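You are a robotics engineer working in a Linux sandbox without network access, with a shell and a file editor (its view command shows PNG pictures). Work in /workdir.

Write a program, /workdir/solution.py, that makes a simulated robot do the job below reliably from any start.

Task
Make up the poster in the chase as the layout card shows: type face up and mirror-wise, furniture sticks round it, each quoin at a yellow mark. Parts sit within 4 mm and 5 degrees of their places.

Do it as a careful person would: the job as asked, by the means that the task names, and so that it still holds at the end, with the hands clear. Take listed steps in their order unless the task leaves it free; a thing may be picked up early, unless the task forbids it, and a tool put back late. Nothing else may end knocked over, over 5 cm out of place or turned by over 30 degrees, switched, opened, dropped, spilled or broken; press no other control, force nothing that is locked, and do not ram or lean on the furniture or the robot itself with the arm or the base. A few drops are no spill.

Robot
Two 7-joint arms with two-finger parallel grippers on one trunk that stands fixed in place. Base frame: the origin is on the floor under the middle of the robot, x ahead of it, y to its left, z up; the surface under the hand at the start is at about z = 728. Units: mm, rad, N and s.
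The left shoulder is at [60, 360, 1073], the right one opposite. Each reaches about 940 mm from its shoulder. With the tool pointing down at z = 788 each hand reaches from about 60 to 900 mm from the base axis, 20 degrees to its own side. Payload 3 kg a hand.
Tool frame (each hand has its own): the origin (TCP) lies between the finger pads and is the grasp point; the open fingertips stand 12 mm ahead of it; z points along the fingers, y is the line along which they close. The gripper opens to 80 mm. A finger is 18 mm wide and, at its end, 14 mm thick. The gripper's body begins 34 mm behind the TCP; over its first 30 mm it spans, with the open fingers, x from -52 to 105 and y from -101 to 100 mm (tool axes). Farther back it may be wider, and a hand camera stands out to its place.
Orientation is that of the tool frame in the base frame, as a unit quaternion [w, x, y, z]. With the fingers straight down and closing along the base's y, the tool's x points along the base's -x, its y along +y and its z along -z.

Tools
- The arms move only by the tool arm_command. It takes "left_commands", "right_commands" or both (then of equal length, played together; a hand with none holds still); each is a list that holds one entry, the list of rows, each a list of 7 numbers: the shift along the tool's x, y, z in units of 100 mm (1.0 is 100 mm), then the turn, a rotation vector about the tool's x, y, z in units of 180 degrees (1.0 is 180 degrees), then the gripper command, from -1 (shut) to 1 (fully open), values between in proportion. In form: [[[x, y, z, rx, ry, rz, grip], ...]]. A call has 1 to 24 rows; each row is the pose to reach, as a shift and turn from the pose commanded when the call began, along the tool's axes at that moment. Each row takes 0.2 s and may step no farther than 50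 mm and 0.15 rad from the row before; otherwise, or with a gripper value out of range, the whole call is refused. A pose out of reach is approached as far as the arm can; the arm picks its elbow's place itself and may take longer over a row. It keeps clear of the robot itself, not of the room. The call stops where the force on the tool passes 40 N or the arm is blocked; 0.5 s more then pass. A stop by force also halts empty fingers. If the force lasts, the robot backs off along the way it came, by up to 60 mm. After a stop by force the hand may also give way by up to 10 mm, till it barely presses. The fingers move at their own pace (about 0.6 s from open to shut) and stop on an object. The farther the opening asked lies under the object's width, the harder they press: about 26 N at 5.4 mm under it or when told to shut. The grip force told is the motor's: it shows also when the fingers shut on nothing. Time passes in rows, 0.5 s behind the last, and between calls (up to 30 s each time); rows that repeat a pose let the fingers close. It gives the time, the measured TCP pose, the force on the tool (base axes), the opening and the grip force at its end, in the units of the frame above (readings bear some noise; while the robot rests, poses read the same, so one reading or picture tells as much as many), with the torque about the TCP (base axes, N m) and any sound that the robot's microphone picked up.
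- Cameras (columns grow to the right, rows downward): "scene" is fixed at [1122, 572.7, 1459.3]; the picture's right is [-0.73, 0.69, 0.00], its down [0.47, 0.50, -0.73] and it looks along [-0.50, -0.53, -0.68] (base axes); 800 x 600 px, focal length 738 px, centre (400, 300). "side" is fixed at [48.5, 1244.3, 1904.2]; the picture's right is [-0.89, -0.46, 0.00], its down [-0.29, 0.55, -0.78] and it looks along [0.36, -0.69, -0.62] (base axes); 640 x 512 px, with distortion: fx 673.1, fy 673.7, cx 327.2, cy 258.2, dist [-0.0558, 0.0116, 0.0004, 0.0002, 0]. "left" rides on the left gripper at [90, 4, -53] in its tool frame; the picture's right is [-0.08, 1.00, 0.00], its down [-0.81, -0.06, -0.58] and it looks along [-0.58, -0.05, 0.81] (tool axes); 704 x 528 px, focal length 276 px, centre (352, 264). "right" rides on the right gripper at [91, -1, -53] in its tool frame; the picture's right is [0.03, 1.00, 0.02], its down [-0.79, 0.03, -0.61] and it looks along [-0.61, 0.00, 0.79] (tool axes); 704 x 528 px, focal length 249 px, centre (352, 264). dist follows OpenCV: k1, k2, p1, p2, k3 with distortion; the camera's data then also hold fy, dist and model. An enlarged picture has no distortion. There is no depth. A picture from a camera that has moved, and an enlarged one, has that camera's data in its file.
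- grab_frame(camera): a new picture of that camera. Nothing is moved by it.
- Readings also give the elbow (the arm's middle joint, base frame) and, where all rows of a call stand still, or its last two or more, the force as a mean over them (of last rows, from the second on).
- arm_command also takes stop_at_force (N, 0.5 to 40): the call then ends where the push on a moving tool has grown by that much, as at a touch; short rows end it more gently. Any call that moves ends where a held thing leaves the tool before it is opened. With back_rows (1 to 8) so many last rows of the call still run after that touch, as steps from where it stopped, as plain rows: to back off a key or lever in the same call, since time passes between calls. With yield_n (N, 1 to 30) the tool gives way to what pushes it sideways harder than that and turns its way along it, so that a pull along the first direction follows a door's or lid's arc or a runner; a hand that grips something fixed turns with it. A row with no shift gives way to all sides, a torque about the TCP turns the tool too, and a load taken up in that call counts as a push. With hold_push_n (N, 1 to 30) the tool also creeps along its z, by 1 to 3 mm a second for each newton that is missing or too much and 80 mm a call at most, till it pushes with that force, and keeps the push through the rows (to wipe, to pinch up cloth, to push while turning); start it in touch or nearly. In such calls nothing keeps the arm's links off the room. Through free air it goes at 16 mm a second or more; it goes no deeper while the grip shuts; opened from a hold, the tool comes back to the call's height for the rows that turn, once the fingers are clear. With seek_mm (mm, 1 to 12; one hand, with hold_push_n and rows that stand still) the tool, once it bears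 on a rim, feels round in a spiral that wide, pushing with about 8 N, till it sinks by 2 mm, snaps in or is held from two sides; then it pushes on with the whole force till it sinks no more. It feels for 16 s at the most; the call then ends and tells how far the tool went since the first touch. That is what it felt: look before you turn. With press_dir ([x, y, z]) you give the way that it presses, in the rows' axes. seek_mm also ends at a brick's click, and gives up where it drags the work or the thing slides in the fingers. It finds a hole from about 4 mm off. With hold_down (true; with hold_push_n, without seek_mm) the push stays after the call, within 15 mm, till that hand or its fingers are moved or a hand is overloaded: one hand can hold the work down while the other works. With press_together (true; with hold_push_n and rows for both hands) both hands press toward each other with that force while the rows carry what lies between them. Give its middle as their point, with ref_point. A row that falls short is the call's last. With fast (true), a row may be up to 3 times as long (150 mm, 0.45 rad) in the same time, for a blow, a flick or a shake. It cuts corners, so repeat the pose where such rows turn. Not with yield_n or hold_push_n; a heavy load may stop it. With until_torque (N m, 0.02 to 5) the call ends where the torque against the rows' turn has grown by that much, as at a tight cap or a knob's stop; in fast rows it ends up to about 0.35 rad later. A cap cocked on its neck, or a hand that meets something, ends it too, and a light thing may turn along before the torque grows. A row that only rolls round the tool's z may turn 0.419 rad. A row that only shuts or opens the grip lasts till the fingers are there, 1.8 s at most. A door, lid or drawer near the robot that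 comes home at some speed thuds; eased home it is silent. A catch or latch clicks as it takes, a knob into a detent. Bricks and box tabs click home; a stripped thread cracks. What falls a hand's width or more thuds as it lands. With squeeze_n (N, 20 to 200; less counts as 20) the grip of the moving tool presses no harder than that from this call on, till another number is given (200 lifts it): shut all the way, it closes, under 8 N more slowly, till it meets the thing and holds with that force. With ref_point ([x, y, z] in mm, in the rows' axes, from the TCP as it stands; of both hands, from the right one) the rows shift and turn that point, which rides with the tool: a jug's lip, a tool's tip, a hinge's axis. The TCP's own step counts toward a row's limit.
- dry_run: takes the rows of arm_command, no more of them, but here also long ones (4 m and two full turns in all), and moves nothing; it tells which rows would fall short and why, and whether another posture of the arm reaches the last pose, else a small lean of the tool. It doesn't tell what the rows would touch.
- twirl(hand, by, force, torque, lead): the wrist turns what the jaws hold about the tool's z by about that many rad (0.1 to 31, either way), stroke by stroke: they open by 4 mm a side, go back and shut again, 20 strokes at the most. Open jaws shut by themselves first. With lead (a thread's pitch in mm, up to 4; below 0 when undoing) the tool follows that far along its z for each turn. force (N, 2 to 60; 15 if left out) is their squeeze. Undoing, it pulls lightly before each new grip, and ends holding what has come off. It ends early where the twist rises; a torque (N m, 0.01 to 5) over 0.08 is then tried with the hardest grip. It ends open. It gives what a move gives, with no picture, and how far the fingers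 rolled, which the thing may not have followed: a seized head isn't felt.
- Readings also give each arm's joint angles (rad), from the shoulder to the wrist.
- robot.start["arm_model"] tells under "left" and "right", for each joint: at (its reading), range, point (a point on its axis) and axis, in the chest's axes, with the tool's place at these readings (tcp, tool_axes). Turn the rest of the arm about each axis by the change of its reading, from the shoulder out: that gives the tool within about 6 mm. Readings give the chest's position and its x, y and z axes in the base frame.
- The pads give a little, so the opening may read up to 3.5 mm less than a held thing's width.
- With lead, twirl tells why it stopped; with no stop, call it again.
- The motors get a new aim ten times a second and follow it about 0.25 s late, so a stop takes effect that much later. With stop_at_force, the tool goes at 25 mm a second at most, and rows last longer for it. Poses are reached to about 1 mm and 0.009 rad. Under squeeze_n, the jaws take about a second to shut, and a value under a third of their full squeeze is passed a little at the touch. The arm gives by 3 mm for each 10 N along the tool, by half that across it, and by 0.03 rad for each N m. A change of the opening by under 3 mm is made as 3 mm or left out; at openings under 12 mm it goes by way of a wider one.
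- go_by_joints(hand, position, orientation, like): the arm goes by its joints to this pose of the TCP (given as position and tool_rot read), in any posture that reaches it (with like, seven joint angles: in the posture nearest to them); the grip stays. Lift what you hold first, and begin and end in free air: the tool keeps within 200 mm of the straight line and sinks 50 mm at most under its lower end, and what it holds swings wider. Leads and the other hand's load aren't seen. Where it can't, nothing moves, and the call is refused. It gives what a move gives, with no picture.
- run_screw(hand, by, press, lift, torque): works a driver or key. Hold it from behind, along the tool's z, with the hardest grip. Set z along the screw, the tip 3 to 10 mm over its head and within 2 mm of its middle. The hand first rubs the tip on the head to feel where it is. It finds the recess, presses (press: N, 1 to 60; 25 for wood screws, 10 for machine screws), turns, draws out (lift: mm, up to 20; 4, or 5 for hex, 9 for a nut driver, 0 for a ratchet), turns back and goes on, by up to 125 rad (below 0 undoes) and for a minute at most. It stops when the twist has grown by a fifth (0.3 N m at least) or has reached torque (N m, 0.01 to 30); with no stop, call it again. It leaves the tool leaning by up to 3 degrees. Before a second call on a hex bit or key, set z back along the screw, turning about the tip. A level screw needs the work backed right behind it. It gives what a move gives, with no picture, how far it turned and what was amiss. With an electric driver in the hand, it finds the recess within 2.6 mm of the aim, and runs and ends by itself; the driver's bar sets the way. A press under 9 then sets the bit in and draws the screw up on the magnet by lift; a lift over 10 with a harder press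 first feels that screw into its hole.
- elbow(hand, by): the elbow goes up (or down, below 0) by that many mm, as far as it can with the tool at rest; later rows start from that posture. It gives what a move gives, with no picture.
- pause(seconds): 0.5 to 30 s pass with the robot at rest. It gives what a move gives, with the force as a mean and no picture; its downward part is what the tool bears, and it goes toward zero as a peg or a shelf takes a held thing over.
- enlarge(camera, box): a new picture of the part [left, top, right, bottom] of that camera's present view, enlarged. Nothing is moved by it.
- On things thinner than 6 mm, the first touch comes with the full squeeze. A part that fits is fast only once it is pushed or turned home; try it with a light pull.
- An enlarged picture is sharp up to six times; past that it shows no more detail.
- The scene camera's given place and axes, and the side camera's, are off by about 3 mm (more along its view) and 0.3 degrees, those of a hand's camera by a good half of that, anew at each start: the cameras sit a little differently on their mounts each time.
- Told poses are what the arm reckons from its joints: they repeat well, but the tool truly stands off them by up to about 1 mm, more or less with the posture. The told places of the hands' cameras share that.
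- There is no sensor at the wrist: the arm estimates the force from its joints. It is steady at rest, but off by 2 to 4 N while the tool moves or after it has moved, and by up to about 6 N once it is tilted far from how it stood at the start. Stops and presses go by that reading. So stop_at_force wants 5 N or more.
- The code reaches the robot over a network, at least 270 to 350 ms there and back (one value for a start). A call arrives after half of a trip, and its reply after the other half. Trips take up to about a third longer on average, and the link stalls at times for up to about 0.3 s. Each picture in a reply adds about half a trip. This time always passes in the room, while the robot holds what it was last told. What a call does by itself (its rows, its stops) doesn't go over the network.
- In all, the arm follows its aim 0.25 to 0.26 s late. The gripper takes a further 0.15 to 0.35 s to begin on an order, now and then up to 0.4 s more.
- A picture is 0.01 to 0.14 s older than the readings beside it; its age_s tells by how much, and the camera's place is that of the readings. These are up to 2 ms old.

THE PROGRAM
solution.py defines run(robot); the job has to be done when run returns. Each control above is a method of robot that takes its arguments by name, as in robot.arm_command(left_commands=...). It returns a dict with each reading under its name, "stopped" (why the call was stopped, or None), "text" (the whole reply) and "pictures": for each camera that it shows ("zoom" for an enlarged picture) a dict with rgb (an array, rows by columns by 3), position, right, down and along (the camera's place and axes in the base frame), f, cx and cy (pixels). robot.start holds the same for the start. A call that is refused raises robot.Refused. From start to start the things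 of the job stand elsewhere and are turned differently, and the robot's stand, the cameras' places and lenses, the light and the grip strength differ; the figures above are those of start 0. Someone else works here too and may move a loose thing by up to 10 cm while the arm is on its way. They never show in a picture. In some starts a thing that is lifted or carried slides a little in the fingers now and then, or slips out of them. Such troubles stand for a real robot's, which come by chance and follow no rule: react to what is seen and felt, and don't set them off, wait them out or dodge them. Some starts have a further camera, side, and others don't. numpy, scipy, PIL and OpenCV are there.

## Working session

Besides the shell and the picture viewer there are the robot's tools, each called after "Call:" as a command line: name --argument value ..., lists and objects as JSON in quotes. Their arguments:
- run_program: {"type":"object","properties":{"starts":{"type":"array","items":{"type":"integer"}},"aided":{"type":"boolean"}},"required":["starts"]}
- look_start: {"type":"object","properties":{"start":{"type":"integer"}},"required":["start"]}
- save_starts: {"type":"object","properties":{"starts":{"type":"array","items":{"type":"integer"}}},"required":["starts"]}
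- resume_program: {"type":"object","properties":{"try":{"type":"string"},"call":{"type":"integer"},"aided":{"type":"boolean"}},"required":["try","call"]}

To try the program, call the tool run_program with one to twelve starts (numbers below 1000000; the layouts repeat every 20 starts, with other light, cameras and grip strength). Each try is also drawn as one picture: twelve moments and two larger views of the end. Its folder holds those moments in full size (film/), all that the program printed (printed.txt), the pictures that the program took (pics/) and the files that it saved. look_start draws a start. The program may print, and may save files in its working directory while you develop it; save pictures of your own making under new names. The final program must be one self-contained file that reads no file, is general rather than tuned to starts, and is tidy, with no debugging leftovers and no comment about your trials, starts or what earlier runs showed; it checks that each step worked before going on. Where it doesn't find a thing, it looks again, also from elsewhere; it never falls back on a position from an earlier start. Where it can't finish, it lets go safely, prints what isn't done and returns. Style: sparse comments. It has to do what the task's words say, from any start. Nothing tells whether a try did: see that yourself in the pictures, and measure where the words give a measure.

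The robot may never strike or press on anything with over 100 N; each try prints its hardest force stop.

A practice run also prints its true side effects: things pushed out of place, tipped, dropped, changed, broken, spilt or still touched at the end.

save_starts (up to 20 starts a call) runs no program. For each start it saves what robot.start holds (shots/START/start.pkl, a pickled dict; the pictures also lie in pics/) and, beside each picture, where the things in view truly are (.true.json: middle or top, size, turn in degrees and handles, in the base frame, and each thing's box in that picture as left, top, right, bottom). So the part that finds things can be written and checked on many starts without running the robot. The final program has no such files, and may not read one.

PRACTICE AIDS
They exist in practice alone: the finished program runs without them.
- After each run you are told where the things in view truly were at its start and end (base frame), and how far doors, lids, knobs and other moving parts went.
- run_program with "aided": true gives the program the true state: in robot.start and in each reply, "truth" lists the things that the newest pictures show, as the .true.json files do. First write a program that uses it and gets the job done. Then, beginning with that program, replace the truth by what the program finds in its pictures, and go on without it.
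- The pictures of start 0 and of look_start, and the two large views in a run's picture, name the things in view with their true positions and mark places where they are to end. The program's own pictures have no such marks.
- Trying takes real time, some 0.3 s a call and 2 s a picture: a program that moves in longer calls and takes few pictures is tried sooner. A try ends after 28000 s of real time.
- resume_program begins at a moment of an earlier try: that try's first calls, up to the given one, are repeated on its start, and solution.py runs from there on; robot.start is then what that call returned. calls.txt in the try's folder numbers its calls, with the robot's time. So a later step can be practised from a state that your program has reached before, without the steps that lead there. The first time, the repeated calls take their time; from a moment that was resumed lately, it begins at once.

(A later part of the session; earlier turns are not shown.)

```bash
cd /workdir && sed -n 1400,1770p solution.py
```

```text
        chase, correction = calibrate(bench.chase, close, views, floor)
        if support(CHASE, chase, close) < 0.68:
            raise Setback(f"the {arm.name} hand's pictures of the chase do not agree")
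        bench.chase, bench.table, arm.correction = chase, chase.p[2] - BED_HIGH, arm.correction @ correction
        patch = np.vstack([square(middle, 30), square(middle, 15)])
        arm.grey[:] = np.median([view.colours(patch) for view in close], (0, 1))

    def survey(self):
        self.recover()
        for arm in self.arms:
            self.park(arm)
        for shift in (0, -70, 70):
            sweeps = {arm: self.sweep(arm, shift) for arm in self.arms}
            self.find_chase(sum(sweeps.values(), []))
            if self.bench.chase:
                break
        else:
            raise Setback("the chase was not found")
        self.study_card(self.arms[1])
        for arm in reversed(self.arms):
            self.calibrate(arm, sweeps[arm])
        for views in sweeps.values():
            self.bench.scan(views)
        corners = np.vstack([box.corners() for box in [BED.at(self.bench.chase)] + [p.box for p in self.bench.known()]])
        self.bench.ground = cv2.convexHull(corners[:, :2].astype(np.float32))

    # -- handling one part

    def pick(self, arm, part, grasp):
        bench, before = self.bench, part.pose
        if arm.wound_up():
            self.park(arm)
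        arm.opening = 80
        self.travel(arm, (before @ grasp.approach).moved(42 * Z))
        bench.refresh([arm.look(part.box.grown([45, 45, 5]).corners())], before.p, 70)
        if not part.pose or norm(part.pose.p - before.p) > 8 or norm(rotvec(part.pose.R @ before.R.T)) > 0.2:
            raise Setback(f"the {part.shape.kind} has moved")
        part.failed.append(grasp)
        tool, opening = part.pose @ grasp.approach, opening_for(arm, part, grasp, bench.obstacles(part), 0.5)
        if not opening:
            raise Setback(f"no room for the fingers at the {part.shape.kind}")
        back = -tool.R[:, 2]
        above = tool.moved(back * (standoff(arm.boxes(tool, 0, 6)[:2], [part.box], back)))
        above = above.moved(back * max(bench.table + TYPE_HIGH + TIP + 4 - above.p[2], 0) / back[2])
        arm.grip(opening)
        arm.go(above.moved(8 * back), above, step=12)
        arm.rebase()
        if arm.feel(tool) and norm(arm.pose.p - tool.p) > 1.5:
            part.lose()
            raise Setback(f"the fingers met something at the {part.shape.kind}")
        if not arm.clasp(grasp.width) or norm(arm.pose.p - tool.p) > 3:
            arm.grip(opening)
            part.lose()
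            raise Setback(f"the {part.shape.kind} is not in the fingers")
        arm.load, arm.hold, part.pose = part, grasp.tool.inv(), None
        arm.go(arm.aim.moved(20 * Z), step=7)
        part.failed.clear()

    def refit_hold(self, arm, view):
        """Measures how the part sits in the fingers: it may have slid or swung."""
        shape, held, rated = arm.load.shape, arm.pose @ arm.hold, []
        slips = [(swing * Y, slide) for swing in (0, 0.04, -0.04, 0.15, -0.15, 0.35, -0.35)
                 for slide in (4 * Z, *np.outer(range(-8, 9, 4), X))]
        # Only a thick part can hang askew between the pads, and then it does so clearly.
        if arm.span > 10:
            slips += [(roll * X, sink * Z) for roll in (0.1, -0.1, 0.2, -0.2, 0.3, -0.3) for sink in (0, 3)]
        for turn, slide in slips:
            guess = arm.pose @ Pose(slide + 8 * Z, rot(turn)) @ Pose(-8 * Z) @ arm.hold
            pose = fit(shape, guess, [view], ASKEW if turn[0] else IN_HAND, (3, 3, 2, 1.2, 0.8, 0.8), axes=arm.pose.R)
            turned = rotvec(pose.R @ held.R.T) @ arm.pose.R
            doubt = 0.004 * norm(pose.p - held.p) + 0.15 * norm(turned) + 0.06 * bool(turn[0])
            if not turn[0] or abs(turned[0]) > 0.08:
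                rated.append((support(shape, pose, [view]) - doubt, visible_edges(shape, pose, view)[3].sum(), pose))
        # A pose that shows few edges is matched more easily, and counts for less.
        score, _, pose = max(rated, key=lambda entry: entry[0] * entry[1] ** 0.4)
        if score < 0.5 or not arm.holds():
            raise Setback(f"the {shape.kind} is not seen in the fingers")
        arm.hold = arm.pose.inv() @ pose

    def hover(self, arm, goal):
        """Carries the part over the goal and measures both in one picture; gives the goal as seen from there."""
        bench, box, chase = self.bench, arm.load.shape.box, self.bench.chase
        tool = entry_for(arm.load.shape, goal, bench.standing())[0] @ arm.hold.inv()
        self.travel(arm, tool.moved((self.cruising_height(arm, [tool]) - tool.p[2]) * Z))
        view = arm.look(np.vstack([box.grown(10).at(arm.pose @ arm.hold).corners(), square(goal.p, 70)]))
        self.refit_hold(arm, view)
        if bench.in_chase(goal) and not bench.refit_chase(view, [box.grown(1).at(arm.pose @ arm.hold)]):
            raise Setback("the chase is not where it was")
        return bench.chase @ chase.inv() @ goal

    def lower(self, arm, pose):
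        """Lets the held part down to the pose; false if it catches on the way."""
        tool = pose @ arm.hold.inv()
        boxes = [arm.load.shape.box.grown(4).at(pose)] + arm.boxes(tool, arm.span, 3)
        clear = max(standoff(boxes, self.bench.obstacles()), 3)
        arm.go(tool.moved(max(arm.aim.p[2] - tool.p[2], clear + 6) * Z), step=10)
        arm.go(tool.moved((clear + 6) * Z), tool.moved(clear * Z), step=4)
        arm.rebase()
        arm.feel(tool)
        return arm.pose.p[2] < tool.p[2] + 1.8

    def set_down(self, arm, goal, pushes=()):
        """Puts the held part at the goal, pushing it up to its neighbours in the given chase directions."""
        bench, part = self.bench, arm.load
        for aside in (0, 0.6, -0.6, 1.2, -1.2):
            goal = self.hover(arm, goal)
            rest = dipped(arm, arm.hold.inv(), arm.span, goal, bench.obstacles())
            entries = [entry_for(part.shape, rest, bench.standing(), wanted) for wanted in (2, 3.5)]
            heights = [release_height(arm, arm.hold.inv(), arm.span, entry, rest, bench.obstacles())
                       for entry, _ in entries]
            wider = int(heights[1] < heights[0] - 2)
            (entry, gap), height = entries[wider], heights[wider]
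            if gap < -0.3 or height > 20:
                raise Setback(f"no way in for the {part.shape.kind}")
            entry = entry.moved(bench.chase.R @ [aside, -aside, height])
            if self.lower(arm, entry):
                break
        else:
            raise Setback(f"the {part.shape.kind} does not go down")
        tool = entry @ arm.hold.inv()
        for push in pushes:
            way = bench.chase.R @ push
            tool = tool.moved(((goal.p - entry.p) @ way - 0.3) * way)
            # Pressed across the line of the jaws, the part would swing in them.
            pressed = tool.moved((0.6 + 1.1 * abs(way @ tool.R[:, 1])) * way)
            arm.go(pressed, pressed, tool, step=1.2)
        part.pose, arm.load = bench.settled(part.shape, arm.pose @ arm.hold), None
        arm.grip(arm.span + 4)
        self.withdraw(arm, part)

    def withdraw(self, arm, part):
        """Lifts the hand off the part and checks how it and its neighbours lie."""
        arm.go(arm.aim.moved(20 * Z), step=7)
        arm.opening = 80
        arm.go(arm.aim.moved(35 * Z), step=12)
        view = arm.look(np.vstack([part.box.grown(20).corners(), square(part.pose.p, 80)]))
        if self.bench.in_chase(part.pose):
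            self.bench.refit_chase(view)
        self.bench.refresh([view], part.pose.p, 80, part)

    # -- putting things right

    def lay_aside(self, arm):
        bench, part, tool = self.bench, arm.load, arm.hold.inv()
        up = attitude_for(bench, arm, part.shape, tool, arm.span)[1]
        pose = spot_for(bench, self.arms, arm, part, tool, arm.span, up, arm.pose @ arm.hold)
        if not pose:
            raise Setback(f"no free place for the {part.shape.kind}")
        part.spots.append(pose.p[:2])
        self.set_down(arm, pose)

    def let_go(self, arm):
        """Lowers the held part by feel, over free ground if the arm gets there."""
        for spot in free_spots(self.bench, arm.load, arm.home.p)[:1]:
            self.attempt(self.travel, arm, tool_pose([*spot, self.bench.table + 90], 0))
        room = -standoff(arm.boxes(arm.aim, arm.span + 6, 3), self.bench.obstacles())
        arm.feel(arm.aim.moved(-room * Z))
        arm.unload()
        arm.grip(arm.span + 6)
        arm.go(arm.aim.moved(55 * Z), step=10)

    def hand_over(self, part, giver, first, pose, taker, second):
        self.pick(giver, part, first)
        self.travel(giver, pose @ first.tool)
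        self.refit_hold(giver, giver.look(part.shape.box.grown(30).at(pose).corners()))
        tool = giver.pose @ giver.hold @ second.tool
        taker.opening = 80
        try:
            self.travel(taker, tool.moved([0, 180 * taker.side, 90]))
            taker.go(tool @ Pose(-45 * Z), step=15)
            view = taker.look(part.shape.box.grown(30).at(pose).corners())
            tool = fit(part.shape, giver.pose @ giver.hold, [view], (2, 2, 2, 0.02, 0.02, 0.02),
                       screens=giver.boxes(giver.pose, giver.width, 1)) @ second.tool
            taker.grip(second.width + 16)
            if taker.feel(tool) or not taker.clasp(second.width):
                taker.grip(second.width + 16)
                raise Setback(f"the {part.shape.kind} was not handed over")
            giver.load, taker.load, taker.hold = None, part, second.tool.inv()
            giver.grip(first.width + 16)
        finally:
            free = giver if taker.load else taker
            free.move(free.aim @ Pose(-45 * Z), free.aim.moved([0, 180 * free.side, 90]), step=12)
            self.park(free)

    def slide(self, part, goal, arm, path, press):
        arm.opening = 0
        self.travel(arm, path[0].moved(36 * Z))
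        arm.go(path[0].moved(28 * Z), step=4)
        arm.rebase()
        arm.feel(path[0].moved(-3 * press * Z))
        short = arm.pose.p[2] - path[0].p[2]
        if abs(short) > 1.5 + press:
            part.lose()
            raise Setback(f"the {part.shape.kind} is not where the fingers felt for it")
        part.shoves.append((part.pose.p, unit(goal.p - part.pose.p)))
        part.pose, self.in_doubt = goal, True
        arm.move(*(pose.moved((short - press) * Z) for pose in path), step=1.5 + norm(path[-1].p - path[0].p) / 20)
        self.withdraw(arm, part)

    def rearrange(self, part):
        """Brings a part that is in the way, has toppled or can't be gripped a step nearer to standing free."""
        bench, arms = self.bench, self.arms
        rolled = part.shape.long and part.shape.uprightness(part.pose.R[2]) < 0.7
        if rolled and (plan := plan_handover(bench, arms, part)):
            return self.hand_over(part, *plan)
        loose, gaps = self.loose(), {other: clearance([part.box], [other.box]) for other in bench.known(part)}
        neighbours = [other for other, gap in gaps.items() if gap < (60 if other in loose else 10)]
        for other in [part] + sorted(neighbours, key=lambda other: (other not in loose, gaps[other])):
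            if plan := plan_aside(bench, arms, other):
                return self.pick(plan[0], other, plan[1])
            if other in loose and (plan := plan_freeing(bench, arms, other)):
                return self.slide(other, *plan)
        part.stuck += 1
        part.lose()
        raise Setback(f"no way to take hold of the {part.shape.kind}")

    def leads(self, part, turn):
        """Where to look for a lost part: where it was last, in the chase, and at whatever resembles it from afar."""
        bench = self.bench
        yield from part.leads
        if turn > 1 or not part.leads:
            for arm in self.arms:
                views = [] if part.pose else self.sweep(arm, (0, -70, 70)[turn % 3])
                bench.scan(views)
                yield from bench.suspects(part.shape, [] if part.pose else views)
            yield bench.chase @ Pose(MIDDLE + 10 * Z)

    def hunt(self, part):
        bench, turn, visits, rated = self.bench, self.tries[self.hunt, part], [], []
        for lead in self.leads(part, turn):
            if not part.pose and all(norm((lead.p - centre)[:2]) > 70 for centre, _ in visits):
                visits.append((lead.p, self.look_round(lead.p, 170, (260, 200, 160)[turn % 3])))
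                rated += bench.scan_tumbled(part, lead, visits[-1][1])
        bench.adopt([part], rated, 0.66 if turn == 1 else 0.55, 2.5)
        for centre, views in visits:
            bench.refresh(views, centre, 110)
        if part.pose:
            self.tries[self.hunt, part] = 0

    def recover(self):
        for arm in self.arms:
            if arm.load and not arm.holds():
                arm.unload()
            if arm.aim.p[2] < self.bench.table + 75:
                arm.move(arm.aim.moved(40 * Z), step=8)
            if arm.cramped:
                arm.move(arm.aim.moved((arm.home.p[2] - arm.aim.p[2]) * (Z - 0.2 * X)), step=22)
                arm.unwind()

    # -- the forme

    def occupant(self, slot, distance=3.2, angle=0.065):
        place = self.bench.chase @ slot.place
        for part in self.bench.known():
            close = np.less(part.off(place), (distance, angle)).all()
            if part.shape is slot.shape and close and self.bench.stands(part):
                return part
        return None

    def open_slots(self):
        return [slot for slot in self.slots if not self.occupant(slot)]

    def loose(self):
        return [part for part in self.bench.known(*map(self.occupant, self.slots)) if part.stuck < 5]

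    def strays(self):
        """The loose parts that do not stand face up on the table, the topmost first."""
        return sorted((part for part in self.loose() if self.bench.in_chase(part.pose) or not self.bench.stands(part)),
                      key=lambda part: -part.pose.p[2])

    def crowding(self, slot):
        """The filled slots whose parts leave too little room in this one."""
        filled = [other for other in self.slots if self.occupant(other)]
        entry, gap = entry_for(slot.shape, self.bench.chase @ slot.packed, self.bench.standing(*self.loose()))
        return [other for other in filled if gap < min(0.35 + 0.2 * self.tries[self.fill, slot], 1.4)
                and clearance([slot.shape.box.at(entry)], [self.occupant(other).box]) < gap + 0.4]

    def nudge(self, slot, part):
        bench = self.bench
        off = (slot.packed.p + 0.8 * sum(slot.pushes) - bench.chase.inv()(part.pose.p)) * [1, 1, 0]
        most = bench.chase.R @ (off * (np.abs(off) == np.abs(off).max()))
        plan = (plan_push(bench, self.arms, part, most) or plan_draw(bench, self.arms, part, bench.chase.R @ off)
                or plan_draw(bench, self.arms, part, most / 2))
        if not plan:
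            raise Setback(f"no room for the fingers on the {slot.name}")
        self.slide(part, *plan)

    def fill(self, slot):
        bench, short = self.bench, shortfall(self.bench, slot)
        goal = bench.chase @ slot.packed.moved(-short * Y)
        parts = [part for part in self.loose() if part.shape is slot.shape]
        parts = [part for part in parts if part in self.strays()] or parts
        if entry_for(slot.shape, goal, bench.standing(*parts))[1] < -0.3:
            raise Setback(f"no room for the {slot.name}")
        plans = [(plan, part) for part in parts if (plan := plan_setting(bench, self.arms, part, goal))]
        if not plans:
            return self.rearrange(parts[self.tries[self.fill, slot] % len(parts)])
        (_, arm, grasp, goal), part = min(plans, key=lambda entry: entry[0][0])
        self.pick(arm, part, grasp)
        self.set_down(arm, goal, slot.pushes)
        if short > 1 and part.pose:
            self.nudge(slot, part)
        if not self.occupant(slot):
            raise Setback(f"the {slot.name} is not seen in its place")

    def inspect(self):
        middle = self.bench.chase(MIDDLE)
        self.bench.refresh(self.look_round(middle, 140, 170), middle, 130)

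    def chores(self):
        """What is left to do, the most pressing first, each as (tries allowed, action, its arguments...)."""
        bench, loose = self.bench, self.loose()
        for arm in self.arms:
            if arm.load:
                yield from ((2, self.lay_aside, arm), (np.inf, self.let_go, arm))
            else:
                del self.tries[self.lay_aside, arm]
        lost = [part for part in bench.parts if not part.pose]
        yield from ((1, self.hunt, part) for part in lost)
        if self.in_doubt:
            yield np.inf, self.inspect
        slots = [slot for slot in self.open_slots()
                 if self.tries[self.fill, slot] < 12 and any(part.shape is slot.shape for part in loose)]
        strays = self.strays()
        if [part.shape for part in strays] == [slot.shape for slot in slots[:1]]:
            strays = []
        yield from ((12, self.rearrange, part) for part in strays if not bench.stands(part))
        yield from ((4, self.nudge, slot, near) for slot in self.open_slots() if (near := self.occupant(slot, *NEARLY)))
        yield from ((6, self.rearrange, part) for part in strays)
        yield from ((4, self.hunt, part) for part in lost)
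        for slot in slots[:1]:
            yield from ((2, self.nudge, other, self.occupant(other)) for other in self.crowding(slot))
            yield np.inf, self.fill, slot

    def attempt(self, action, *arguments):
        try:
            action(*arguments)
        except Exception as mishap:
            print(f"Setback: {mishap}")
            return False
        return True

    def work(self):
        surveyed = any(self.attempt(self.survey) for _ in range(3))
        for _ in range(150 * surveyed):
            chore = next((chore[1:] for chore in self.chores() if self.tries[chore[1:]] < chore[0]), None)
            if not chore:
                break
            self.tries[chore] += 1
            done = self.attempt(*chore)
            surprised = not done or any(self.occupant(slot, *NEARLY) for slot in self.open_slots())
            self.in_doubt = chore[0] != self.inspect and (self.in_doubt or surprised or not self.open_slots())
            if not done:
                self.attempt(self.recover)
        self.attempt(self.recover)
        for arm in self.arms:
            if arm.load:
                self.attempt(self.let_go, arm)
            self.attempt(self.park, arm)
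        left = [slot.name for slot in self.open_slots()] if surveyed else ["the whole forme"]
        print("Not done: " + ", ".join(left) if left else "The forme is made up.")


def run(robot):
    Compositor(robot).work()
```

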